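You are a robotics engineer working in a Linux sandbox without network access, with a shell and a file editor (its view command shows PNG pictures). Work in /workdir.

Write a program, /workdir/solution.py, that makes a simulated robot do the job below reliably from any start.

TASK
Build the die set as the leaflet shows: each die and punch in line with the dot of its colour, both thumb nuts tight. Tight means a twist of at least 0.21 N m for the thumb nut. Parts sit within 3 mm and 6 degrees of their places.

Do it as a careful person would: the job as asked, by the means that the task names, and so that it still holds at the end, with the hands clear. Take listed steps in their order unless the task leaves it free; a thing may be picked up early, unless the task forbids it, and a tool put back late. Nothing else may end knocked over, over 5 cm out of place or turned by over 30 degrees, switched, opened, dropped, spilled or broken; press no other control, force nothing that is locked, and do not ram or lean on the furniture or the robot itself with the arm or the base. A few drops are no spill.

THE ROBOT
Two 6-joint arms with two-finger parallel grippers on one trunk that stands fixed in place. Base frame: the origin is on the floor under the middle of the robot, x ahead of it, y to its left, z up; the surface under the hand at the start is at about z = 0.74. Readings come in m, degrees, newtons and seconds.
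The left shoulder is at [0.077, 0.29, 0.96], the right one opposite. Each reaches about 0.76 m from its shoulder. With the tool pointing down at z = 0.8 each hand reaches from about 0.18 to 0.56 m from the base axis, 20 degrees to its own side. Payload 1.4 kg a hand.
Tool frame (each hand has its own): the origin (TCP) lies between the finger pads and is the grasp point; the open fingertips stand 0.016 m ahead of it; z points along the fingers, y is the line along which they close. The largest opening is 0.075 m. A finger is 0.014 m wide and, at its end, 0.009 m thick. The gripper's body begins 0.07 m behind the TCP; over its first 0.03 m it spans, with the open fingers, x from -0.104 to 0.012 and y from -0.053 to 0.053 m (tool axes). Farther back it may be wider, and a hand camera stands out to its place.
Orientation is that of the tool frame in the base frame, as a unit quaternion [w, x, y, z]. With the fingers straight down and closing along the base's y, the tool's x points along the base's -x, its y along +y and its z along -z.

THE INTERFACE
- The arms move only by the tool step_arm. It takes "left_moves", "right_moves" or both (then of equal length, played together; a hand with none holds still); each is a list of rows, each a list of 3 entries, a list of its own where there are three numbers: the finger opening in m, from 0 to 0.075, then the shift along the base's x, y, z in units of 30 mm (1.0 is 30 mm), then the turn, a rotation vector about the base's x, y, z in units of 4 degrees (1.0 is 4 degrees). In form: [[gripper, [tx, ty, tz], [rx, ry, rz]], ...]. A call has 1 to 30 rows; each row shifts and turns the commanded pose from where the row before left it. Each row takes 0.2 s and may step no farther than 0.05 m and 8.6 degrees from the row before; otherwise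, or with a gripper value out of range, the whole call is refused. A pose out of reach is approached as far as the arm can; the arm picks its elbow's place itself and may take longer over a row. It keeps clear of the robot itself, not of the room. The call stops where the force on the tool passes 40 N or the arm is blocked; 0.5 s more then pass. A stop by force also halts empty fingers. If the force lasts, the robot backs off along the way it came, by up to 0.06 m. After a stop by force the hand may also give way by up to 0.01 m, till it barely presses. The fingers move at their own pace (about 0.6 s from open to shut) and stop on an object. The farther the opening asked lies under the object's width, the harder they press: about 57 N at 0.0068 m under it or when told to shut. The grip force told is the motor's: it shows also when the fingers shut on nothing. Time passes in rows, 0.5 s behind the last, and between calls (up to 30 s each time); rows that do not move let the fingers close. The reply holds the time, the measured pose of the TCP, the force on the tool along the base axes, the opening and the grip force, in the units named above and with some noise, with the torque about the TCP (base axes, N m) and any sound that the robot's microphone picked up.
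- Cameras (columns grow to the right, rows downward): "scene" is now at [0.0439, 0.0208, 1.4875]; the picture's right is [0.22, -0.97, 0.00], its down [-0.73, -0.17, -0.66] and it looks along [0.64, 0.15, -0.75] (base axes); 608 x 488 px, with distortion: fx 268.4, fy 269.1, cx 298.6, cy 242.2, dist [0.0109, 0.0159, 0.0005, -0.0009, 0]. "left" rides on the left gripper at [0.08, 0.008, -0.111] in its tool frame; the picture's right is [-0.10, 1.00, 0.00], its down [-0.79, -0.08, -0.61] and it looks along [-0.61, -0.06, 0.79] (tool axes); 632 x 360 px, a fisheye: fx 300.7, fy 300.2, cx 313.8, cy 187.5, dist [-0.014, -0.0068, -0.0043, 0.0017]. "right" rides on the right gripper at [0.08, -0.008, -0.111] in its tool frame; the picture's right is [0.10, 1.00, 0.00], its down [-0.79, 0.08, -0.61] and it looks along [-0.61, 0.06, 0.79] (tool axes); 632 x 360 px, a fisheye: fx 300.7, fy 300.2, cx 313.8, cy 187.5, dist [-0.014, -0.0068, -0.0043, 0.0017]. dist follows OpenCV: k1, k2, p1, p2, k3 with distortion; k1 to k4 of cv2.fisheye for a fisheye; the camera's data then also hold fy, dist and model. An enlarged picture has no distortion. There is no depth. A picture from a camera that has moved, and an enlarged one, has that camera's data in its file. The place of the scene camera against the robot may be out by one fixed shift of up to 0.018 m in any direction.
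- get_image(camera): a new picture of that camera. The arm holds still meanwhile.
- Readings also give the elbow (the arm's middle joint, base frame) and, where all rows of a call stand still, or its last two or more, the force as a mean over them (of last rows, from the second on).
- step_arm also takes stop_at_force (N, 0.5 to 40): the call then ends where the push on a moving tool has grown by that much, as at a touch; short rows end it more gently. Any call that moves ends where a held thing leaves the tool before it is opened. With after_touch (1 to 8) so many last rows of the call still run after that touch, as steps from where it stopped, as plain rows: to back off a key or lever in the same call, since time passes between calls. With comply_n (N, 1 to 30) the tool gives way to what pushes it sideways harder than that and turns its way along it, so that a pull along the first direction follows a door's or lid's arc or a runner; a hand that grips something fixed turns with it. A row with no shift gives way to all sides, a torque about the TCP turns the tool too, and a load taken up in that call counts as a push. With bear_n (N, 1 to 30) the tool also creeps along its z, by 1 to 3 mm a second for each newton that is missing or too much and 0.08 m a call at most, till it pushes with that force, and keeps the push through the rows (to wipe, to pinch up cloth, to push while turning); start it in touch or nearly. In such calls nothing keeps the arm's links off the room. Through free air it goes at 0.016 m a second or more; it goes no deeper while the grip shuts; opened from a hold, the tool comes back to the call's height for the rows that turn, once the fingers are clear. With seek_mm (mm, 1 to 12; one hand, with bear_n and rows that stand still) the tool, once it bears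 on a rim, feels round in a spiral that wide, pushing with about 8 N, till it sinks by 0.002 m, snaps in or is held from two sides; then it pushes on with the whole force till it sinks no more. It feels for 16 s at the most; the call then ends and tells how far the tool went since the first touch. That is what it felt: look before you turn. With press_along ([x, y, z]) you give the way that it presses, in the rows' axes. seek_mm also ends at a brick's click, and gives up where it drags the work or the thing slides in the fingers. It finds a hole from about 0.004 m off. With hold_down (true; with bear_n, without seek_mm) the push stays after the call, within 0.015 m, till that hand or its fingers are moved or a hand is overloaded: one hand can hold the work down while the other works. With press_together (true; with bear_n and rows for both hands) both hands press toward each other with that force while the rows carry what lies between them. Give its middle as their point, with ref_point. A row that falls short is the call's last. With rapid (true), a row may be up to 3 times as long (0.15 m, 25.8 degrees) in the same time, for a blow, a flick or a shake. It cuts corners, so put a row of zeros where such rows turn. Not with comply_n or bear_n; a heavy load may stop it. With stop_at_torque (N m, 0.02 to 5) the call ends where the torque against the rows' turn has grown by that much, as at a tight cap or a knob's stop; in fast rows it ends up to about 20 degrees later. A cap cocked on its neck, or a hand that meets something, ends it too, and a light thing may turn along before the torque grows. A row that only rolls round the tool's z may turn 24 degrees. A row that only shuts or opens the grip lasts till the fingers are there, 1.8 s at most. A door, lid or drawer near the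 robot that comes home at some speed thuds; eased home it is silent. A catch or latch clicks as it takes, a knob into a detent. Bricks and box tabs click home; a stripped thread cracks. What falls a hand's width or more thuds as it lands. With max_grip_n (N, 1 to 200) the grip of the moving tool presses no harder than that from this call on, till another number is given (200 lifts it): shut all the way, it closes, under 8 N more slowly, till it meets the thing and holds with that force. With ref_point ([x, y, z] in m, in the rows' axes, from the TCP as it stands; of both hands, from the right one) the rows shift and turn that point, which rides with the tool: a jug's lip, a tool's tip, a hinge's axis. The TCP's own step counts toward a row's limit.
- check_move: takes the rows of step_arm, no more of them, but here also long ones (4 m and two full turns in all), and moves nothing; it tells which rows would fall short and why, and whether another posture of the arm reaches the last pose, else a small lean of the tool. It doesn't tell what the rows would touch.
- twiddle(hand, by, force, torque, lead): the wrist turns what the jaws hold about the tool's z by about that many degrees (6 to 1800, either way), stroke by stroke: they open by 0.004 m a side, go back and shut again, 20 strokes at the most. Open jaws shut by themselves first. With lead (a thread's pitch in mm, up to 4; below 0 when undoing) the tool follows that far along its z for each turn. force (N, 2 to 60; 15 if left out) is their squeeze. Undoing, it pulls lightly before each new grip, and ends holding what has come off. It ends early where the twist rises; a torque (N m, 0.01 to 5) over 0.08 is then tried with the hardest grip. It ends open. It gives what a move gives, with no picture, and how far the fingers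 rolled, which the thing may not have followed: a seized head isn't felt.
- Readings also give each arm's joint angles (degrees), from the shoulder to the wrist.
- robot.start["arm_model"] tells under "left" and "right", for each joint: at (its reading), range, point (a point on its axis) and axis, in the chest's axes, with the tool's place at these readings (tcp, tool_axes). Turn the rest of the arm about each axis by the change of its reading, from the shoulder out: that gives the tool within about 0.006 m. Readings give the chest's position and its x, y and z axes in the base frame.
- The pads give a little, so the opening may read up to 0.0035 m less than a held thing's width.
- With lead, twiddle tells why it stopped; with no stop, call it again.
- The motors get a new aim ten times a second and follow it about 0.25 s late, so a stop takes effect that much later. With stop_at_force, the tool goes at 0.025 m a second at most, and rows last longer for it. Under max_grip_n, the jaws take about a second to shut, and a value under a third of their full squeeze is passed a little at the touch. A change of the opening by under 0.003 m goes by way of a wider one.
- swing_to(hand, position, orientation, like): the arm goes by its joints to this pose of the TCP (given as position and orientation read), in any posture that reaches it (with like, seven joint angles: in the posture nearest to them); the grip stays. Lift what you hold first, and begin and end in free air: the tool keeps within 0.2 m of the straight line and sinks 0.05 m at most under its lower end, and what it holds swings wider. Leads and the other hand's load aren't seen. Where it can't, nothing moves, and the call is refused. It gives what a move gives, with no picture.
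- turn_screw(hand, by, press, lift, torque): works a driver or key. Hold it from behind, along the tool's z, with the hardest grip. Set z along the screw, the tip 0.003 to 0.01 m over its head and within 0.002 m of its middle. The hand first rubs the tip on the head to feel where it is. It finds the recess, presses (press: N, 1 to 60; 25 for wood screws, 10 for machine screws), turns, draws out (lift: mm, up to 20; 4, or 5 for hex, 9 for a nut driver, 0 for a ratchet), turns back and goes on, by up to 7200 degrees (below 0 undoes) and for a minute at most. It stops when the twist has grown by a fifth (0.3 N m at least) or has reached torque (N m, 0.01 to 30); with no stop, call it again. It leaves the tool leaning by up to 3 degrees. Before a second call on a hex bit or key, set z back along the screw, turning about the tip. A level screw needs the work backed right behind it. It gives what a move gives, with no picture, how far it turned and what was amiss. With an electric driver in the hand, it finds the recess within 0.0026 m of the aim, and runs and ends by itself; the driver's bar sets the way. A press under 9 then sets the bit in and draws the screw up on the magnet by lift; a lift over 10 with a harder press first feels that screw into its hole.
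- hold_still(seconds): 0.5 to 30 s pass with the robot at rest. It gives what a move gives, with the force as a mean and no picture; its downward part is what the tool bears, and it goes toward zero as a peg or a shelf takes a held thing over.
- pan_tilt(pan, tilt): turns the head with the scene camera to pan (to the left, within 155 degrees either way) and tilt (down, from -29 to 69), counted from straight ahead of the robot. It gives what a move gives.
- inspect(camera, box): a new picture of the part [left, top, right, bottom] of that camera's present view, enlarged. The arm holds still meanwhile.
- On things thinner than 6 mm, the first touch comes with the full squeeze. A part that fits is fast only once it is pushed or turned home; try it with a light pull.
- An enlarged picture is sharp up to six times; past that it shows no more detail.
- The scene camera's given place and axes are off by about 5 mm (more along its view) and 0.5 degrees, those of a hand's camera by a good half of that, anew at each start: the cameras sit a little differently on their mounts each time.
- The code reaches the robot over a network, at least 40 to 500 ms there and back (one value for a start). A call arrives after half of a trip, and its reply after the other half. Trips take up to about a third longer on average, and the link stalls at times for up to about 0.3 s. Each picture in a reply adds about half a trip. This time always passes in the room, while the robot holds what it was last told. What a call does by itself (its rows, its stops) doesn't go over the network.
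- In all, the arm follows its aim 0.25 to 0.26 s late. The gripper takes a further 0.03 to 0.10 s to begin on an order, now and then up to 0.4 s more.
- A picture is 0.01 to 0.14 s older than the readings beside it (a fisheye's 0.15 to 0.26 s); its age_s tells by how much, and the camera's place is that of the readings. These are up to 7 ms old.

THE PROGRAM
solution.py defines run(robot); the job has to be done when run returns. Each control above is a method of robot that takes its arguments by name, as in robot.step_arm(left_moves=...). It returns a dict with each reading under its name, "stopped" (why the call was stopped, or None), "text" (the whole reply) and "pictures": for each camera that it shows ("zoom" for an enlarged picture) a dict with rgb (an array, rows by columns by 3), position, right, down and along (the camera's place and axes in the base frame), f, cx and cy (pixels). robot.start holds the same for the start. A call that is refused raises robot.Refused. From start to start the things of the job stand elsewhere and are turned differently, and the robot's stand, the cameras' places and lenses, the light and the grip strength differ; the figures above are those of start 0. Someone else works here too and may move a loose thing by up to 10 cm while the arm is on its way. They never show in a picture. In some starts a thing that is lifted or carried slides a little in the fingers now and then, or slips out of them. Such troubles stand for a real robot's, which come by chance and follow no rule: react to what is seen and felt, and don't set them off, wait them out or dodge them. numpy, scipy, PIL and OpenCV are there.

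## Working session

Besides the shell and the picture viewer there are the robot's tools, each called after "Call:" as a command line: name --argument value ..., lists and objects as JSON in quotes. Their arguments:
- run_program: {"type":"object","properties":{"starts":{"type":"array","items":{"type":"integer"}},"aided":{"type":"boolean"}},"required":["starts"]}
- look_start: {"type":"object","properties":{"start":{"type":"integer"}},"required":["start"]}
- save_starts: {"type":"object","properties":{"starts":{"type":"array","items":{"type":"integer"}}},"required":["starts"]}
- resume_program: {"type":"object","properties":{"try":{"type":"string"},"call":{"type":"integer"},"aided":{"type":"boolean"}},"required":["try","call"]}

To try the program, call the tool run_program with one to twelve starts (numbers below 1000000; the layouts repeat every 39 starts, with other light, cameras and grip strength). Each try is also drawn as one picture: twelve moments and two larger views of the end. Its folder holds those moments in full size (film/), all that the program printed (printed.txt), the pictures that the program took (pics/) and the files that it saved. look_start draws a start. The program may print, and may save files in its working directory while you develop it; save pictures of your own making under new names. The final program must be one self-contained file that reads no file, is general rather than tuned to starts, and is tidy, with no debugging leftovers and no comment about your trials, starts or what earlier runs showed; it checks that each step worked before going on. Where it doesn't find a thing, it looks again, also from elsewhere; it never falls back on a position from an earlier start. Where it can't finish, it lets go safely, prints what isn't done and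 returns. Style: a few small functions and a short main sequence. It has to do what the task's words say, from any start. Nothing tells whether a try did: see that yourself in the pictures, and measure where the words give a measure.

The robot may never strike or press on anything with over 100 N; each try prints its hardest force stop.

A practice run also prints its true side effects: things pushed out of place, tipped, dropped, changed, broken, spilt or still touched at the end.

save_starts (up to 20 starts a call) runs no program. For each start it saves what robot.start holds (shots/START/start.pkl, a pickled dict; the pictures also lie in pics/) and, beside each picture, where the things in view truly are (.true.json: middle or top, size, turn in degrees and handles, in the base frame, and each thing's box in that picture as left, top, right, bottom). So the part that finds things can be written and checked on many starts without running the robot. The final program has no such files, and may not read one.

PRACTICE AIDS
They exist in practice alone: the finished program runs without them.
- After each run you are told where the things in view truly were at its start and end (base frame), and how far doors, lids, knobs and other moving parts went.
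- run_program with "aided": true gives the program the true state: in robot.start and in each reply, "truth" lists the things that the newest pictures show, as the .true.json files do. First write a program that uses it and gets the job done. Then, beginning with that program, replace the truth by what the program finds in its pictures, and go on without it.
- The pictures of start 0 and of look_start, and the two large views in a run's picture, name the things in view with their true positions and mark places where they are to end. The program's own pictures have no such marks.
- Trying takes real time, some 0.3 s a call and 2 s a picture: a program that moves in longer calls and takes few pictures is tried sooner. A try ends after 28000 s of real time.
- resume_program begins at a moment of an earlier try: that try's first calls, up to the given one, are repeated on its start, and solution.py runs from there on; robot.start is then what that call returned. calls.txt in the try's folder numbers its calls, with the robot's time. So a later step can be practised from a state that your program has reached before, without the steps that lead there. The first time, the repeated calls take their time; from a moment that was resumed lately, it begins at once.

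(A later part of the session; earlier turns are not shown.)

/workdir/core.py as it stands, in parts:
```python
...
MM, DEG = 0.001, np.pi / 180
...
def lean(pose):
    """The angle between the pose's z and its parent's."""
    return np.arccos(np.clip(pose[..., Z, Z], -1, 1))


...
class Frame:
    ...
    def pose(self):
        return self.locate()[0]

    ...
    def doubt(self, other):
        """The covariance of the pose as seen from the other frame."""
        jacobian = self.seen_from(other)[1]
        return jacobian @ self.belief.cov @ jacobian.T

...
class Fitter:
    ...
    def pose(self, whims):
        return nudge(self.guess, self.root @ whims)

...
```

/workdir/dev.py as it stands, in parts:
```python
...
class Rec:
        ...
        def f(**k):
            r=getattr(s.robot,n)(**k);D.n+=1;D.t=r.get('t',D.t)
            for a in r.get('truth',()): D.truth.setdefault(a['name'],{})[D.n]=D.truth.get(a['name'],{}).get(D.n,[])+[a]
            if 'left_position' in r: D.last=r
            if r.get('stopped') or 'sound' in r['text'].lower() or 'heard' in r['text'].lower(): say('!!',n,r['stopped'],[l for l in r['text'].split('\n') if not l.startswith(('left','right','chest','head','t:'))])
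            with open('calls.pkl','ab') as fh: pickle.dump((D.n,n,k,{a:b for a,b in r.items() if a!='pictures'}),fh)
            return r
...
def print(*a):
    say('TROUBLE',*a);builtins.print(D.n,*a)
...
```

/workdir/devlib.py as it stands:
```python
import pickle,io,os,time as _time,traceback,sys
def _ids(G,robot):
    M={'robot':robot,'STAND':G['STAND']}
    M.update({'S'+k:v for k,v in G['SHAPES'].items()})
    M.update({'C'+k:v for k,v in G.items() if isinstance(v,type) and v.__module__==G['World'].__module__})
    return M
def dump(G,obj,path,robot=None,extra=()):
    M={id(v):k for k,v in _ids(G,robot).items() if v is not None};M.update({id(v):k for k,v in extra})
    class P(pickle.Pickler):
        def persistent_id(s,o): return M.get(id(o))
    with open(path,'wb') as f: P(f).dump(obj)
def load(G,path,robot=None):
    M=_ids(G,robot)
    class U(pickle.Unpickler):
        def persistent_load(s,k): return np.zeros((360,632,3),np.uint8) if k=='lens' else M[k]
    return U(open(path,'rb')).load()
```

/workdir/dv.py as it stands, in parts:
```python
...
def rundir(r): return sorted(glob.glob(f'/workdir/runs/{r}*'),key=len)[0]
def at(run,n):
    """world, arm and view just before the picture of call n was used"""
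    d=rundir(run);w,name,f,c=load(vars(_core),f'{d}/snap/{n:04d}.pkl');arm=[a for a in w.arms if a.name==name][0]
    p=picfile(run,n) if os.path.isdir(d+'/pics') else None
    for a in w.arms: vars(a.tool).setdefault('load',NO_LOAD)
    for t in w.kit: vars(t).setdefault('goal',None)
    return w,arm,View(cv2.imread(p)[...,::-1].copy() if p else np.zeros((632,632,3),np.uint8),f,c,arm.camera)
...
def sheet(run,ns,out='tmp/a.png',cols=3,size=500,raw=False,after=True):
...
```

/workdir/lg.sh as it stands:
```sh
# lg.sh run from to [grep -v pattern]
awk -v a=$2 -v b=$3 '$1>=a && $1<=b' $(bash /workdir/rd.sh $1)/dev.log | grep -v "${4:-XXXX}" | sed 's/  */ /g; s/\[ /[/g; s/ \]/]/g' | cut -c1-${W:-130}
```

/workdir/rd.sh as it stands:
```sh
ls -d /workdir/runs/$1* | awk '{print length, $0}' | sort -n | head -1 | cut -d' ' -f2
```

Call:
run_program --starts '[1,14,19,0,3,4,5,7]' --aided true

```text
start 1: the program ran to its end; ended at 1299 s after 725 calls; force stops 0; side effects: none; picture: runs/033_start1/film.png
truly, at the start (base frame, m): die set base middle [0.311, 0.404, 0.804], turned 89.0 degrees; green die middle [0.477, -0.002, 0.752], turned 93.0 degrees; green punch middle [0.395, -0.048, 0.777], turned -81.0 degrees; red die middle [0.345, -0.016, 0.798], turned -81.0 degrees; red punch middle [0.408, -0.127, 0.777], turned -81.0 degrees; yellow die middle [0.365, -0.134, 0.798], turned -81.0 degrees; yellow punch middle [0.389, -0.009, 0.777], turned -81.0 degrees; blue die middle [0.271, -0.063, 0.752], turned 88.0 degrees; blue punch middle [0.402, -0.087, 0.777], turned -81.0 degrees; black stripper plate middle [0.343, 0.644, 0.756], turned -90.0 degrees; silver punch plate middle [0.419, 0.644, 0.757], turned -90.0 degrees;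 orange top plate middle [0.267, 0.643, 0.758], turned -90.0 degrees; bronze spacer middle [0.337, 0.242, 0.748], turned 49.0 degrees; purple spring middle [0.249, 0.02, 0.756], turned -134.0 degrees; bronze spacer middle [0.247, 0.084, 0.748], turned -90.0 degrees; purple spring middle [0.286, 0.211, 0.756], turned 178.0 degrees
truly, at the end (base frame, m): die set base middle [0.311, 0.404, 0.804], turned 89.0 degrees; green punch middle [0.31, 0.366, 0.809], turned -7.0 degrees; red die middle [0.31, 0.391, 0.764], turned 63.0 degrees; red punch middle [0.311, 0.391, 0.809], turned 78.0 degrees; yellow die middle [0.311, 0.416, 0.764], turned 47.0 degrees; yellow punch middle [0.311, 0.416, 0.809], turned -41.0 degrees; blue die middle [0.311, 0.441, 0.764], turned 145.0 degrees; blue punch middle [0.311, 0.441, 0.809], turned -53.0 degrees; black stripper plate middle [0.31, 0.403, 0.784], turned -91.0 degrees; silver punch plate middle [0.31, 0.403, 0.825], turned -91.0 degrees; orange top plate middle [0.31, 0.404, 0.846], turned -91.0 degrees; bronze spacer middle [0.309, 0.34, 0.772], turned -171.0 degrees; purple spring middle [0.311, 0.467, 0.804], turned 27.0 degrees; bronze spacer middle [0.312, 0.467, 0.772], turned 69.0 degrees; purple spring middle [0.31, 0.341, 0.804], turned -128.0 degrees; thumb nut middle [0.309, 0.341, 0.86], turned 61.0 degrees
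undone [] [True, True]
cpu 242

start 14: the program ran to its end; ended at 1516 s after 825 calls; force stops 0; side effects: none; picture: runs/033_start14/film.png
truly, at the start (base frame, m): die set base middle [0.372, 0.227, 0.804], turned -87.0 degrees; green die middle [0.443, -0.231, 0.752], turned 141.0 degrees; green punch middle [0.475, -0.096, 0.777], turned -91.0 degrees; red die middle [0.432, -0.054, 0.798], turned -91.0 degrees; red punch middle [0.473, -0.176, 0.777], turned -91.0 degrees; yellow die middle [0.429, -0.174, 0.798], turned -91.0 degrees; yellow punch middle [0.476, -0.056, 0.777], turned -91.0 degrees; blue die middle [0.308, -0.057, 0.752], turned -167.0 degrees; blue punch middle [0.474, -0.136, 0.777], turned -91.0 degrees; black stripper plate middle [0.454, 0.527, 0.756], turned -76.0 degrees; silver punch plate middle [0.528, 0.544, 0.757], turned -76.0 degrees; orange top plate middle [0.333, 0.425, 0.749], turned -95.0 degrees; bronze spacer middle [0.442, -0.296, 0.748], turned -14.0 degrees; purple spring middle [0.328, -0.014, 0.756], turned 142.0 degrees; bronze spacer middle [0.301, -0.214, 0.748], turned 148.0 degrees; purple spring middle [0.343, 0.032, 0.756], turned -86.0 degrees
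truly, at the end (base frame, m): die set base middle [0.372, 0.227, 0.804], turned -87.0 degrees; green die middle [0.369, 0.265, 0.764], turned 24.0 degrees; yellow die middle [0.372, 0.215, 0.764], turned -99.0 degrees; blue die middle [0.374, 0.189, 0.764], turned 28.0 degrees; black stripper plate middle [0.372, 0.227, 0.784], turned 94.0 degrees; silver punch plate middle [0.372, 0.227, 0.825], turned 93.0 degrees; orange top plate middle [0.372, 0.227, 0.846], turned 93.0 degrees; bronze spacer middle [0.375, 0.164, 0.772], turned 40.0 degrees; purple spring middle [0.369, 0.29, 0.804], turned -118.0 degrees; bronze spacer middle [0.368, 0.29, 0.772], turned 125.0 degrees; purple spring middle [0.375, 0.164, 0.804], turned 45.0 degrees; thumb nut middle [0.368, 0.29, 0.86], turned 64.0 degrees; thumb nut middle [0.376, 0.164, 0.86], turned -34.0 degrees; yellow cloth middle [0.143, -0.605, 0.755]; grey tray middle [0.395, -0.585, 0.755], turned -90.0 degrees
undone [] [True, True]
cpu 295

start 19: the program ran to its end; ended at 1647 s after 807 calls; force stops 0; side effects: none; picture: runs/033_start19/film.png
truly, at the start (base frame, m): die set base middle [0.386, 0.076, 0.804], turned -86.0 degrees; green die middle [0.321, -0.311, 0.752], turned -151.0 degrees; green punch middle [0.442, -0.212, 0.777], turned -91.0 degrees; red die middle [0.399, -0.171, 0.798], turned -91.0 degrees; red punch middle [0.44, -0.292, 0.777], turned -91.0 degrees; yellow die middle [0.396, -0.291, 0.798], turned -91.0 degrees; yellow punch middle [0.443, -0.172, 0.777], turned -91.0 degrees; blue die middle [0.585, -0.295, 0.752], turned -152.0 degrees; blue punch middle [0.441, -0.252, 0.777], turned -91.0 degrees; black stripper plate middle [0.483,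 0.447, 0.756], turned -106.0 degrees; silver punch plate middle [0.556, 0.426, 0.757], turned -106.0 degrees; orange top plate middle [0.41, 0.468, 0.758], turned -106.0 degrees; bronze spacer middle [0.514, -0.137, 0.748], turned 65.0 degrees; purple spring middle [0.314, -0.104, 0.756], turned 19.0 degrees; bronze spacer middle [0.342, 0.215, 0.748], turned 155.0 degrees; purple spring middle [0.386, -0.376, 0.756], turned 1.0 degrees
truly, at the end (base frame, m): die set base middle [0.386, 0.076, 0.804], turned -87.0 degrees; green die middle [0.384, 0.114, 0.764], turned -117.0 degrees; green punch middle [0.384, 0.114, 0.809], turned 113.0 degrees; red die middle [0.385, 0.089, 0.764], turned 156.0 degrees; red punch middle [0.385, 0.089, 0.809], turned -81.0 degrees; yellow die middle [0.387, 0.064, 0.764], turned 58.0 degrees; yellow punch middle [0.387, 0.064, 0.809], turned -98.0 degrees; blue die middle [0.388, 0.039, 0.764], turned 16.0 degrees; blue punch middle [0.388, 0.039, 0.809], turned 64.0 degrees; black stripper plate middle [0.386, 0.076, 0.784], turned 94.0 degrees; silver punch plate middle [0.386, 0.076, 0.825], turned -86.0 degrees; orange top plate middle [0.387, 0.076, 0.846], turned 93.0 degrees; purple spring middle [0.382, 0.14, 0.804], turned -158.0 degrees; bronze spacer middle [0.382, 0.139, 0.772], turned -156.0 degrees; purple spring middle [0.389, 0.013, 0.804], turned -5.0 degrees; thumb nut middle [0.39, 0.013, 0.859], turned -56.0 degrees
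undone [] [True, True]
cpu 268

start 0: the program ran to its end; ended at 1661 s after 861 calls; force stops 0; side effects: none; picture: runs/033_start0/film.png
truly, at the start (base frame, m): die set base middle [0.438, 0.145, 0.804], turned -70.0 degrees; green die middle [0.385, -0.012, 0.752], turned 67.0 degrees; green punch middle [0.537, -0.145, 0.777], turned -102.0 degrees; red die middle [0.502, -0.097, 0.798], turned -102.0 degrees; red punch middle [0.52, -0.223, 0.777], turned -102.0 degrees; yellow die middle [0.477, -0.214, 0.798], turned -102.0 degrees; yellow punch middle [0.545, -0.106, 0.777], turned -102.0 degrees; blue die middle [0.647, -0.099, 0.752], turned -85.0 degrees; blue punch middle [0.528, -0.184, 0.777], turned -102.0 degrees; black stripper plate middle [0.498, 0.553, 0.756], turned -88.0 degrees; silver punch plate middle [0.574, 0.555, 0.757], turned -88.0 degrees; orange top plate middle [0.416, 0.6, 0.758], turned 86.0 degrees; bronze spacer middle [0.721, -0.112, 0.748], turned 26.0 degrees; purple spring middle [0.505, -0.307, 0.756], turned -63.0 degrees; bronze spacer middle [0.646, -0.244, 0.748], turned -6.0 degrees; purple spring middle [0.494, -0.017, 0.756], turned 74.0 degrees
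truly, at the end (base frame, m): die set base middle [0.438, 0.145, 0.804], turned -70.0 degrees; green die middle [0.425, 0.181, 0.764], turned 60.0 degrees; red punch middle [0.434, 0.156, 0.809], turned -102.0 degrees; yellow die middle [0.442, 0.134, 0.764], turned -143.0 degrees; blue punch middle [0.451, 0.109, 0.809], turned -39.0 degrees; black stripper plate middle [0.438, 0.145, 0.784], turned -70.0 degrees; silver punch plate middle [0.438, 0.145, 0.825], turned -70.0 degrees; orange top plate middle [0.439, 0.145, 0.846], turned -71.0 degrees; purple spring middle [0.417, 0.204, 0.804], turned -61.0 degrees; thumb nut middle [0.417, 0.204, 0.86], turned 42.0 degrees; thumb nut middle [0.459, 0.086, 0.859], turned 163.0 degrees; yellow cloth middle [0.243, -0.605, 0.755]
undone [] [True, True]
cpu 328

start 3: the program ran to its end; ended at 1322 s after 760 calls; force stops 0; side effects: none; picture: runs/033_start3/film.png
truly, at the start (base frame, m): die set base middle [0.319, 0.273, 0.804], turned -65.0 degrees; green die middle [0.279, -0.067, 0.752], turned 142.0 degrees; green punch middle [0.39, -0.103, 0.777], turned -100.0 degrees; red die middle [0.353, -0.056, 0.798], turned -100.0 degrees; red punch middle [0.376, -0.182, 0.777], turned -100.0 degrees; yellow die middle [0.333, -0.174, 0.798], turned -100.0 degrees; yellow punch middle [0.396, -0.064, 0.777], turned -100.0 degrees; blue die middle [0.262, -0.213, 0.752], turned -152.0 degrees; blue punch middle [0.383, -0.142, 0.777], turned -100.0 degrees; black stripper plate middle [0.367, 0.618, 0.756], turned -96.0 degrees; silver punch plate middle [0.442, 0.611, 0.757], turned -96.0 degrees; orange top plate middle [0.258, 0.529, 0.752], turned 119.0 degrees; bronze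 spacer middle [0.275, -0.015, 0.748], turned 86.0 degrees; purple spring middle [0.284, 0.057, 0.756], turned -159.0 degrees; bronze spacer middle [0.258, -0.112, 0.748], turned 165.0 degrees; purple spring middle [0.344, 0.082, 0.756], turned 30.0 degrees
truly, at the end (base frame, m): die set base middle [0.319, 0.273, 0.804], turned -65.0 degrees; green die middle [0.303, 0.307, 0.764], turned -154.0 degrees; green punch middle [0.303, 0.307, 0.809], turned 7.0 degrees; red die middle [0.314, 0.285, 0.764], turned 60.0 degrees; red punch middle [0.313, 0.285, 0.809], turned -115.0 degrees; yellow die middle [0.324, 0.262, 0.764], turned -108.0 degrees; yellow punch middle [0.324, 0.262, 0.809], turned -6.0 degrees; blue die middle [0.335, 0.239, 0.764], turned -57.0 degrees; blue punch middle [0.334, 0.239, 0.809], turned -118.0 degrees; black stripper plate middle [0.319, 0.273, 0.784], turned 115.0 degrees; silver punch plate middle [0.319, 0.273, 0.825], turned 115.0 degrees; orange top plate middle [0.32, 0.273, 0.846], turned -65.0 degrees; bronze spacer middle [0.345, 0.216, 0.772], turned 155.0 degrees; purple spring middle [0.346, 0.216, 0.804], turned -77.0 degrees; bronze spacer middle [0.292, 0.33, 0.772], turned -98.0 degrees; purple spring middle [0.292, 0.33, 0.804], turned 111.0 degrees
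216 the black stripper plate is not where it was
undone [] [True, True]
cpu 245

start 4: the program ran to its end; ended at 1969 s after 918 calls; force stops 0; side effects: none; picture: runs/033_start4/film.png
truly, at the start (base frame, m): die set base middle [0.371, 0.28, 0.804], turned -109.0 degrees; green die middle [0.395, 0.129, 0.752], turned 180.0 degrees; green punch middle [0.434, -0.077, 0.777], turned -80.0 degrees; red die middle [0.384, -0.045, 0.798], turned -80.0 degrees; red punch middle [0.448, -0.156, 0.777], turned -80.0 degrees; yellow die middle [0.405, -0.163, 0.798], turned -80.0 degrees; yellow punch middle [0.427, -0.038, 0.777], turned -80.0 degrees; blue die middle [0.549, -0.226, 0.752], turned -30.0 degrees; blue punch middle [0.441, -0.116, 0.777], turned -80.0 degrees; black stripper plate middle [0.462, 0.6, 0.756], turned -67.0 degrees; silver punch plate middle [0.532, 0.63, 0.757], turned -67.0 degrees; orange top plate middle [0.305, 0.628, 0.746], turned 72.0 degrees; bronze spacer middle [0.267, 0.405, 0.748], turned 78.0 degrees; purple spring middle [0.508, -0.041, 0.756], turned 42.0 degrees; bronze spacer middle [0.528, -0.129, 0.748], turned 62.0 degrees; purple spring middle [0.285, -0.054, 0.756], turned 116.0 degrees
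truly, at the end (base frame, m): die set base middle [0.371, 0.28, 0.804], turned -109.0 degrees; green die middle [0.383, 0.315, 0.764], turned -159.0 degrees; green punch middle [0.383, 0.316, 0.809], turned -29.0 degrees; red die middle [0.375, 0.292, 0.764], turned 25.0 degrees; red punch middle [0.375, 0.292, 0.809], turned 51.0 degrees; yellow die middle [0.367, 0.268, 0.764], turned 122.0 degrees; yellow punch middle [0.367, 0.268, 0.809], turned -36.0 degrees; blue die middle [0.358, 0.244, 0.764], turned 93.0 degrees; blue punch middle [0.358, 0.245, 0.809], turned -20.0 degrees; black stripper plate middle [0.371, 0.28, 0.784], turned 71.0 degrees; silver punch plate middle [0.371, 0.28, 0.825], turned -109.0 degrees; orange top plate middle [0.371, 0.28, 0.846], turned 71.0 degrees; bronze spacer middle [0.35, 0.221, 0.772], turned -13.0 degrees; purple spring middle [0.392, 0.339, 0.804], turned 92.0 degrees; bronze spacer middle [0.392, 0.34, 0.772], turned 51.0 degrees; purple spring middle [0.351, 0.22, 0.804], turned -144.0 degrees
233 the black stripper plate is not where it was
351 the silver punch plate is not where it was
365 the silver punch plate is not where it was
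379 the silver punch plate is not where it was
410 the silver punch plate is not where it was
422 the silver punch plate is not where it was
undone [] [True, True]
cpu 330

start 5: the program ran to its end; ended at 989 s after 506 calls; force stops 0; side effects: none; picture: runs/033_start5/film.png
truly, at the start (base frame, m): die set base middle [0.396, 0.294, 0.804], turned -146.0 degrees; green die middle [0.661, -0.078, 0.752], turned 177.0 degrees; green punch middle [0.49, -0.1, 0.777], turned -79.0 degrees; red die middle [0.439, -0.069, 0.798], turned -79.0 degrees; red punch middle [0.506, -0.178, 0.777], turned -79.0 degrees; yellow die middle [0.463, -0.187, 0.798], turned -79.0 degrees; yellow punch middle [0.482, -0.06, 0.777], turned -79.0 degrees; blue die middle [0.39, 0.145, 0.752], turned 168.0 degrees; blue punch middle [0.498, -0.139, 0.777], turned -79.0 degrees; black stripper plate middle [0.479, 0.566, 0.756], turned -77.0 degrees; silver punch plate middle [0.553, 0.583, 0.757], turned -77.0 degrees; orange top plate middle [0.405, 0.549, 0.758], turned -77.0 degrees; bronze spacer middle [0.6, -0.116, 0.748], turned -115.0 degrees; purple spring middle [0.608, -0.212, 0.756], turned -3.0 degrees; bronze spacer middle [0.439, -0.287, 0.748], turned -147.0 degrees; purple spring middle [0.341, -0.153, 0.756], turned 66.0 degrees
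truly, at the end (base frame, m): die set base middle [0.396, 0.294, 0.804], turned -146.0 degrees; green punch middle [0.49, -0.1, 0.777], turned -79.0 degrees; red die middle [0.406, 0.301, 0.764], turned 0.0 degrees; red punch middle [0.506, -0.178, 0.777], turned -79.0 degrees; yellow die middle [0.385, 0.287, 0.764], turned -13.0 degrees; yellow punch middle [0.482, -0.06, 0.777], turned -79.0 degrees; blue die middle [0.364, 0.273, 0.764], turned 143.0 degrees; blue punch middle [0.498, -0.139, 0.777], turned -79.0 degrees; black stripper plate middle [0.396, 0.294, 0.784], turned -146.0 degrees; silver punch plate middle [0.553, 0.583, 0.757], turned -77.0 degrees; orange top plate middle [0.405, 0.549, 0.758], turned -77.0 degrees; bronze spacer middle [0.448, 0.329, 0.772], turned -32.0 degrees; purple spring middle [0.344, 0.259, 0.804], turned 40.0 degrees; bronze spacer middle [0.344, 0.259, 0.772], turned -130.0 degrees; purple spring middle [0.449, 0.329, 0.804], turned 147.0 degrees; thumb nut middle [0.399, 0.007, 0.748], turned 164.0 degrees
386 the silver punch plate is not where it was
395 the silver punch plate is not where it was
406 the silver punch plate is not where it was
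433 the silver punch plate is not where it was
443 the silver punch plate is not where it was
454 the silver punch plate is not where it was
464 the silver punch plate is not where it was
490 the silver punch plate is not where it was
502 the silver punch plate is not where it was
502 STOP the silver punch plate is not in its place
undone ['silver punch plate', 'orange top plate', 'green punch', 'red punch', 'yellow punch', 'blue punch', 'black nut', 'black nut'] [False, False]
cpu 221

start 7: the program ran to its end; ended at 1628 s after 801 calls; force stops 0; side effects: none; picture: runs/033_start7/film.png
truly, at the start (base frame, m): die set base middle [0.359, 0.298, 0.804], turned -131.0 degrees; green die middle [0.373, -0.229, 0.752], turned -14.0 degrees; green punch middle [0.416, -0.029, 0.777], turned -85.0 degrees; red die middle [0.369, 0.007, 0.798], turned -85.0 degrees; red punch middle [0.424, -0.108, 0.777], turned -85.0 degrees; yellow die middle [0.38, -0.112, 0.798], turned -85.0 degrees; yellow punch middle [0.413, 0.011, 0.777], turned -85.0 degrees; blue die middle [0.325, -0.233, 0.752], turned -174.0 degrees; blue punch middle [0.42, -0.068, 0.777], turned -85.0 degrees; black stripper plate middle [0.398, 0.599, 0.756], turned -80.0 degrees; silver punch plate middle [0.473, 0.613, 0.757], turned -80.0 degrees; orange top plate middle [0.275, 0.644, 0.754], turned 91.0 degrees; bronze spacer middle [0.601, -0.013, 0.748], turned -165.0 degrees; purple spring middle [0.412, 0.073, 0.756], turned -103.0 degrees; bronze spacer middle [0.368, 0.175, 0.748], turned 14.0 degrees; purple spring middle [0.581, -0.124, 0.756], turned 166.0 degrees
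truly, at the end (base frame, m): die set base middle [0.359, 0.298, 0.804], turned -131.0 degrees; green die middle [0.384, 0.326, 0.764], turned -5.0 degrees; green punch middle [0.384, 0.326, 0.809], turned 49.0 degrees; red die middle [0.368, 0.308, 0.764], turned -5.0 degrees; red punch middle [0.367, 0.307, 0.809], turned 15.0 degrees; yellow die middle [0.351, 0.288, 0.764], turned 75.0 degrees; yellow punch middle [0.351, 0.288, 0.809], turned -98.0 degrees; blue die middle [0.335, 0.269, 0.764], turned -44.0 degrees; blue punch middle [0.335, 0.269, 0.809], turned -98.0 degrees; black stripper plate middle [0.36, 0.298, 0.784], turned -131.0 degrees; silver punch plate middle [0.36, 0.298, 0.825], turned -131.0 degrees; orange top plate middle [0.36, 0.298, 0.846], turned 49.0 degrees; purple spring middle [0.4, 0.345, 0.804], turned -120.0 degrees; bronze spacer middle [0.401, 0.345, 0.772], turned 82.0 degrees; purple spring middle [0.318, 0.251, 0.804], turned -153.0 degrees; thumb nut middle [0.318, 0.25, 0.859], turned -135.0 degrees
undone [] [True, True]
cpu 282
```

```bash
cd /workdir; W=170 bash lg.sh 033_start5 372 410 | head -50; python - <<'E'
from dv import *
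sheet('033_start5',[386,395,406],size=420,after=False,out='tmp/a1.png')
sheet('033_start4',[233,351,365],size=420,after=False,out='tmp/a2.png')
cv2.imwrite('tmp/a.png',np.vstack([cv2.imread('tmp/a1.png'),cv2.imread('tmp/a2.png')]))
E
```

```text
 372 712.3 slide 18.0 miss [-0.1 0.1 0.6 0.1 0. 0.] F [0.5, -0.6, 2.1]
 373 712.3 see purple spring 0.70 d [0. -0. -0. -0. 0. -0.] sd[0.5 0.1 0.6] f635
 373 712.3 see silver base 0.56/0.62 d [0.9 -0.2 0.2 -0. 0.1 0.1] sd[0.6 0.2 0.6] f635
 373 712.3 MISS silver punch plate 0.17/0.20 d [0. 0. 0. 0. 0. 0.] sd[0.9 1.1 0.7] f635
 373 712.3 see black stripper plate 0.46/0.47 d [-0.3 -0. 0.3 0. -0.1 0.] sd[0.6 0.2 0.6] f635
 373 712.3 see orange top plate 0.80 d [-0.4 -0. -0.2 -0. -0.1 0.] sd[0.8 0.8 0.6] f635
 373 712.3 over [-0.2 0.1 39.3] entry 80 L0.3
 374 715.3 slide 18.0 miss [-0. 0.1 0.5 0.3 0. -0.2] F [-0.2, 0.7, 1.1]
 375 715.3 see purple spring 0.59/0.67 d [0. -0. -0. -0. -0. -0.1] sd[0.5 0.1 0.6] f567
 375 715.3 see silver base 0.72 d [-0.8 -0.5 -1. 0.1 -0. -0.1] sd[0.6 0.2 0.6] f567
 375 715.3 MISS silver punch plate 0.22/0.21 d [0. 0. 0. 0. 0. 0.] sd[0.9 1.1 0.7] f567
 375 715.3 see black stripper plate 0.56/0.58 d [0. -0. -0.1 -0. -0. 0.] sd[0.5 0.2 0.6] f567
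 375 715.3 see orange top plate 0.95 d [0.1 0. 0.1 0. 0. -0.] sd[0.8 0.8 0.6] f567
 375 715.3 over [-0.2 0.2 19.7] entry 80 L0.2
 376 718.4 slide 18.0 miss [0.5 1.2 -0. -0. 0.1 -0.1] F [1.7, 1.5, 1.6]
 377 718.4 see purple spring 0.63/0.65 d [-0. -0. 0. 0. 0. 0.] sd[0.5 0.1 0.6] f469
 377 718.4 see silver base 0.70 d [0.7 -0.4 -0.1 0.1 0.1 -0.] sd[0.6 0.2 0.6] f469
 377 718.4 MISS silver punch plate 0.25/0.20 d [0. 0. 0. 0. 0. 0.] sd[0.9 1.1 0.7] f469
 377 718.4 see black stripper plate 0.55/0.55 d [-0. -0. 0. -0. -0. 0.] sd[0.5 0.2 0.6] f469
 377 718.4 over [-0.9 -0.1 2.] entry 80 L0.2
 378 720.8 slide 2.7 miss [0.7 0.7 -2. -0.1 0.1 -0.2] F [-3.2, -7.6, 0.0]
 379 720.8 see purple spring 0.62/0.64 d [-0. -0. 0. 0. 0. 0.] sd[0.5 0.1 0.6] f467
 379 720.8 see silver base 0.71 d [-0. 0.2 0. -0. 0. -0.] sd[0.6 0.2 0.6] f467
 379 720.8 MISS silver punch plate 0.19/0.19 d [0. 0. 0. 0. 0. 0.] sd[0.8 1.1 0.7] f467
 379 720.8 see black stripper plate 0.59/0.58 d [-0.1 0. 0. -0. -0. 0.] sd[0.5 0.2 0.6] f467
 379 720.8 over [-0.9 -0.2 1.5] entry 80 L0.1
 380 723.1 grip 28.8 -> 28.9 0.0
 381 725.5 slide 80.0 miss [0.5 0. -1. -0.2 0.1 -0.] F [-1.6, -1.2, -2.8]
 382 725.5 see silver base 0.65/0.70 d [-0.4 0.6 -0.1 -0. -0. -0.1] sd[0.6 0.3 0.6] f685
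 382 725.5 see purple spring 0.69 d [0.2 -0.3 -0.3 -0. -0. 0.] sd[0.5 0.3 0.7] f685
 382 725.5 result purple spring [0.1 0.4 0.1] L0.0
 382 725.5 CHECKPOINT 382
 382 725.5 plan cost 4.2 0.4s
 382 725.5 PICK silver punch plate left tilt 0 roll 7 [0.5 1.6 17.9]
 384 735.0 travel right [-85. -10. 110. 80. 90. 0.] miss [-0.4 1. 0.3 -0.6 -0.4 0.5]
 385 741.2 travel left [-26.7 61.2 50.9 57.7 84.7 -108.8] miss [-0. 0.1 -0.3 0.6 0.3 0.]
 386 741.2 MISS silver punch plate 0.01/0.07 d [0. 0. 0. 0. 0. 0.] sd[1.4 1.4 1.5] f539
 386 741.2 see orange top plate 0.77 d [0.5 -1. 0.2 0.1 -0. 0.] sd[0.8 0.7 0.8] f539
 386 741.2 TROUBLE the silver punch plate is not where it was
 387 743.5 grip 61.0 -> 61.1 0.1
 388 744.8 grip 35.9 -> 36.0 0.0
 389 750.9 travel left [-85. -10. 110. 80. 90. 0.] miss [-0.3 -0. 0.4 -0.4 -0.3 -0.2]
 393 750.9 see silver base 0.85 d [1.1 -1.2 0. 0. 0. -0.2] f1000
 393 750.9 see silver holder 0.91 d [0. -0. 0. 0. 0. -0.] f1000
 393 750.9 see silver punch plate 0.65/0.78 d [0.3 0.1 0. -0.1 0.5 0.3] f1000
 393 750.9 see orange top plate 0.87 d [0. -0. -0. -0. -0. -0.] f1000
 393 750.9 see green punch 0.84 d [0. -0. 0. -0. -0. -0.] f1000
 393 750.9 see red punch 0.79 d [0. 0. 0. 0. -0. 0.] f1000
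 393 750.9 see yellow punch 0.78 d [0.1 0. 0. -0. -0. 0.] f1000
 393 750.9 see blue punch 0.85 d [0.1 0.1 0. 0. -0. 0.] f1000
```

View /workdir/tmp/a.png

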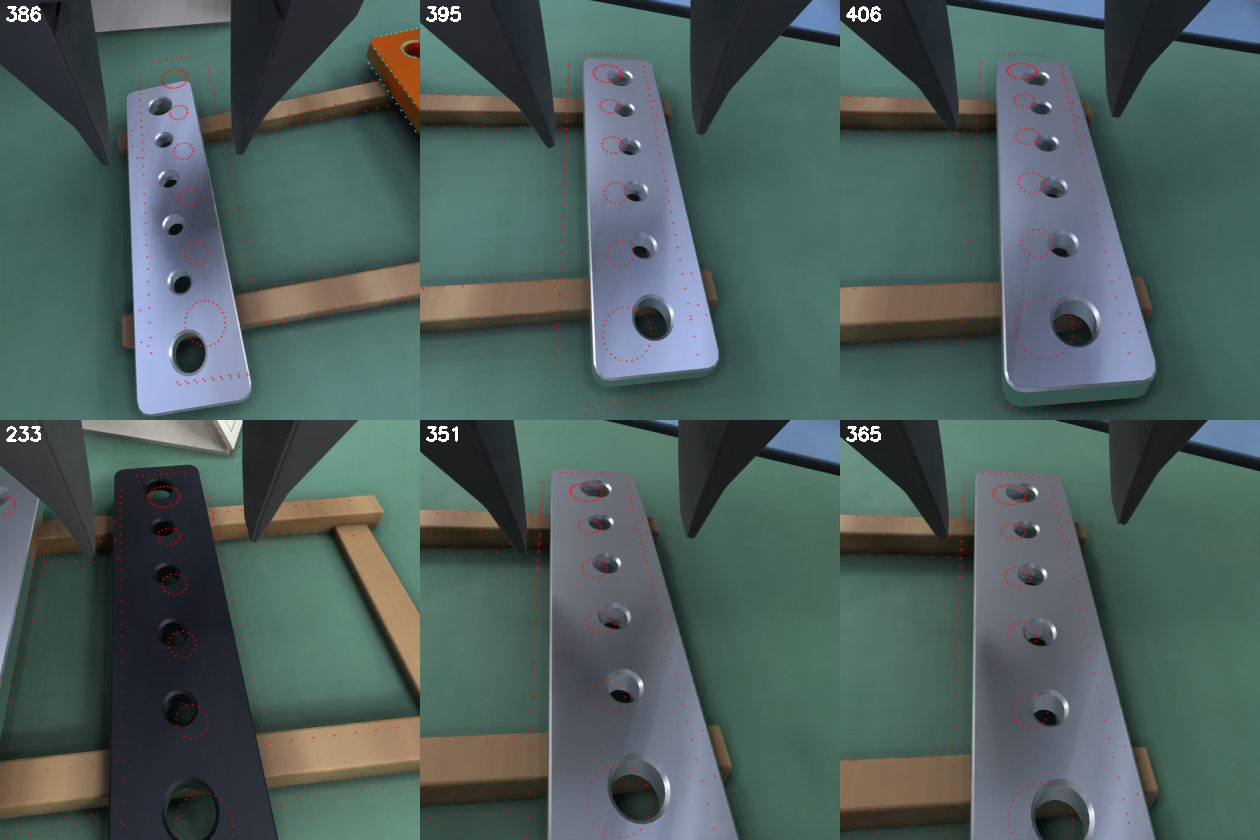

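```bash
cd /workdir && sed -n 140,257p src/50_world.py; cat > t_tmp.py <<'E'
from dv import *
np.set_printoptions(precision=1)
for run,ns in (('033_start5',(15,40,200,386,395)),('033_start4',(15,40,233,351)),('033_start3',(15,216))):
    S=sorted(int(f[-8:-4]) for f in glob.glob(rundir(run)+'/snap/*.pkl'))
    for n in ns:
        n=min(s for s in S if s>=n);w,arm,v=at(run,n)
        print(run,n,*[f"{t.kind[:5]} {t.pose[:3,3]*1000} L{lean(t.pose)/DEG:.1f} sd{np.sqrt(np.diag(t.doubt(None)))[[2,3,4]]/[MM,DEG,DEG]} |" for t in (w.kit[2],w.kit[3],w.rack)])
E
python t_tmp.py
```

```text
        spot = np.array([cv2.minEnclosingCircle(spot)[0]])
        painted = thing.shape.solids[0].corners.mean(0)[None]
        if upright and thing.kind in ("die", "punch") and self.holder.found:
            for x, y in HOLDER_SEATS:
                seat = shift(x * MM, y * MM, HOLDER_TOP * MM - thing.shape.drums[0].foot * MM)
                head = carry(self.holder.pose @ seat, painted)
                if norm(view.on_level(spot, head[0, Z]) - head) < 10 * MM:
                    yield Rest(self.holder, seat, sigmas([0.5, 0.5, 0.3], [0.5, 0.5, 0]))
        attitudes = [np.eye(4)] if upright else [turn(X, np.pi)] + [
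            turn(Z, yaw) @ turn(Y, np.pi / 2) for yaw in np.arange(12) * np.pi / 6]
        flats = [other for other in self.things() if is_flat(other)]
        for attitude, floor in product(attitudes, [None] + flats):
            level = carry(floor.pose, floor.shape.solids[0].corners)[:, Z].max() if floor else BENCH_Z
            pose = on_floor(thing.shape, attitude, level)
            head = carry(pose, painted)[0]
            pose = shift(*view.on_level(spot, head[Z])[0] - head) @ pose
            below = [flat for flat in flats if is_over(flat, pose[:3, 3])]
            if (floor in below) if floor else not {self.base, self.holder} & set(below):
                lying = abs(attitude[Z, Z]) < 0.5
                yield Rest(None, pose, sigmas([3, 3, 1], [3, 3, 10]) if lying else sigmas([3, 3, 0], 0))

    def best_rest(self, view, thing, rests):
        """Of (patch, rest) pairs, the rest whose edges fit the view best."""
        best, bodies = (NO_FIT, None), self.bodies(view.camera.pose, thing)
        for patch, rest in rests:
            thing.put(*rest)
            corners = view.project(carry(thing.seen_from(view.camera)[0], thing.shape.solids[0].corners))
            share = cv2.contourArea(patch) / cv2.contourArea(cv2.convexHull(corners.astype(np.float32)))
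            if 0.25 < share < 2.2 and self.on_bench(thing.pose[None, :3, 3], 20 * MM * is_flat(thing)):
                self.anchor(thing, view.camera)
                fit = self.fit(view, thing, bodies)
                fit = fit._replace(score=fit.score - 0.15 * max(0.0, abs(np.log(share)) - 0.2))
                best = max(best, (fit, rest), key=lambda pair: pair[0].score)
        return best

    def anchor(self, thing, camera):
        """Lets a thing that was placed by a picture share the errors of that picture's camera."""
        if thing.parent is None:
            pose, drift = camera.locate()
            ray = thing.local[:3, 3] - pose[:3, 3]
            along_level = np.diag([1.0, 1, 1, 0, 0, 1])
            along_level[:3, Z] -= ray / ray[Z]
            change = np.eye(Belief.SIZE)
            change[thing.slot] += along_level @ lever(ray) @ drift
            self.belief.cov = change @ self.belief.cov @ change.T

    def search(self, view, thing):
        """Looks for the thing all over the view, however it lies; tells whether it was seen."""
        former, was_found = Rest(thing.parent, thing.seen_from(thing.parent)[0], sigmas(2, 1)), thing.found
        thing.found = False
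        patches = self.patches(view, thing)
        if is_flat(thing):
            fit, rest = self.best_rest(view, thing, [(p, r) for p in patches for r in self.flat_rests(view, thing, p)])
        else:
            fit, rest = NO_FIT, None
            for upright in (True, False):
                if fit.score < SURE_FIT:
                    rests = [(p, r) for p in patches for r in self.round_rests(view, thing, p, upright)]
                    other, its_rest = self.best_rest(view, thing, rests)
                    if other.score > (fit.score if upright else max(fit.score + 0.1, FIRM_FIT)):
                        fit, rest = other, its_rest
        if thing.goal:
            home = Rest(thing.goal.frame, thing.goal.pose, sigmas([0.5, 0.5, 2], 0.5))
            thing.put(*home)
            at_home = self.fit(view, thing, self.bodies(view.camera.pose, thing))
            if at_home.score > max(fit.score - 0.05, FIRM_FIT):
                fit, rest = at_home, home
        seen = fit.score > GOOD_FIT
        thing.put(*rest if seen else former)
        thing.found = seen or was_found
        if seen:
            self.anchor(thing, view.camera)
            self.accept(view, thing, fit)
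            if thing.parent is self.holder:
                self.seat_rows[thing.kind] = thing.local[Y, 3]
        return seen

    def find_rack(self, view):
        """The rack is looked for under the stripper plate; it tells how high the plates lie."""
        pose = self.parts("stripper plate")[0].pose
        self.rack.put(None, shift(*pose[:2, 3], BENCH_Z) @ turn(Z, heading(pose)), sigmas([5, 10, 0], [0, 0, 2]))
        self.anchor(self.rack, view.camera)
        self.rack.found = self.observe(view, self.rack)
        for plate in filter(is_plate, self.kit):
            self.search(view, plate)

    def read_dots(self, view):
        """The colours of the base's dots, along its x."""
        base = self.base.seen_from(view.camera)[0]
        shares = {(colour, x): view.share(colour, carry(base, ring(3, BASE_TOP, x, DOT_ROW)[0]))
                  for colour, x in product(COLOURS, STATIONS)}
        order = max(permutations(COLOURS), key=lambda colours: sum(map(shares.get, zip(colours, STATIONS))))
        if sorted(map(shares.get, zip(order, STATIONS)))[1] < 0.3:
            raise Trouble("the dots on the base cannot be read")
        return dict(zip(order, STATIONS))


def contours(mask):
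    return [patch[:, 0] for patch in cv2.findContours(mask, cv2.RETR_EXTERNAL, cv2.CHAIN_APPROX_NONE)[0]]


def footprint(points):
    """The middle, the long and the short side, and the long side's heading of the rectangle round the points."""
    middle, sides, angle = cv2.minAreaRect(points[:, :2].astype(np.float32))
    return middle, sorted(sides, reverse=True), (angle + 90 * (sides[0] < sides[1])) * DEG


def mosaic(pictures, camera, focal=1000):
    """Joins enlarged pictures that were taken from one place."""
    spans = np.array([[(corner - np.array([p["cx"], p["cy"]])) * focal / p["f"]
                       for corner in (0, np.array(p["rgb"].shape[1::-1]) - 1)] for p in pictures])
    centre = -np.floor(spans[:, 0].min(0))
    rgb = np.full((*np.ceil(spans[:, 1].max(0) + centre).astype(int)[::-1], 3), UNPAINTED, np.uint8)
    for picture, (start, _) in zip(pictures, spans):
        cv2.warpAffine(picture["rgb"], np.c_[np.eye(2) * focal / picture["f"], start + centre], rgb.shape[1::-1], rgb,
                       cv2.INTER_LINEAR, cv2.BORDER_TRANSPARENT)
    return View(rgb, focal, centre, camera)

033_start5 16 punch [510.4 594.2 762. ] L2.7 sd[0.6 0.2 0.5] | strip [445.4 584.9 749.9] L0.2 sd[0.6 0.1 0.3] | rack [450.6 585.5 740. ] L0.0 sd[0. 0. 0.] |
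033_start5 43 punch [532.1 582.1 762.2] L2.8 sd[0.5 0.2 0.5] | strip [466.5 573.5 750.6] L0.2 sd[0.3 0.1 0.2] | rack [472.4 574.5 740. ] L0.0 sd[0. 0. 0.] |
033_start5 203 punch [528.5 583.1 762.1] L2.9 sd[0.5 0.2 0.5] | strip [462.8 574.  750.6] L0.2 sd[0.2 0.1 0.2] | rack [468.6 575.1 740. ] L0.0 sd[0. 0. 0.] |
033_start5 386 punch [524.4 584.5 762.6] L2.9 sd[0.2 0.1 0.4] | strip [382.2 301.5 779.8] L0.1 sd[0.  0.1 0.1] | rack [465.  576.6 740. ] L0.0 sd[0. 0. 0.] |
033_start5 395 punch [526.7 583.  762.7] L2.4 sd[0.2 0.1 0.3] | strip [383.2 300.4 779.8] L0.1 sd[0.  0.1 0.1] | rack [466.9 575.3 740. ] L0.0 sd[0. 0. 0.] |
033_start4 16 punch [538.4 628.5 750.3] L0.9 sd[0.5 0.2 0.4] | strip [468.6 598.3 750.6] L0.1 sd[0.4 0.2 0.3] | rack [475.  600.6 740. ] L0.0 sd[0. 0. 0.] |
033_start4 40 punch [509.3 639.4 750.3] L0.5 sd[0.3 0.1 0.3] | strip [440.1 608.  750.6] L0.0 sd[0.3 0.1 0.2] | rack [446.3 610.4 740. ] L0.0 sd[0. 0. 0.] |
033_start4 233 punch [506.2 641.4 750.7] L0.1 sd[0.2 0.1 0.2] | strip [437.  609.5 750.9] L0.3 sd[0.2 0.1 0.2] | rack [443.3 612.2 740. ] L0.0 sd[0. 0. 0.] |
033_start4 351 punch [513.3 636.5 750.7] L0.2 sd[0.1 0.1 0.2] | strip [357.8 283.5 780.4] L0.6 sd[0.  0.1 0.1] | rack [450.2 607.9 740. ] L0.0 sd[0. 0. 0.] |
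033_start3 16 punch [456.6 608.1 750.1] L0.2 sd[0.5 0.1 0.4] | strip [380.7 615.6 750.4] L0.1 sd[0.5 0.1 0.4] | rack [380.8 614.9 740. ] L0.0 sd[0. 0. 0.] |
033_start3 216 punch [428.3 617.8 750.2] L0.1 sd[0.3 0.1 0.2] | strip [352.2 623.4 750.6] L0.2 sd[0.3 0.1 0.3] | rack [352.4 622.9 740. ] L0.0 sd[0. 0. 0.] |
```

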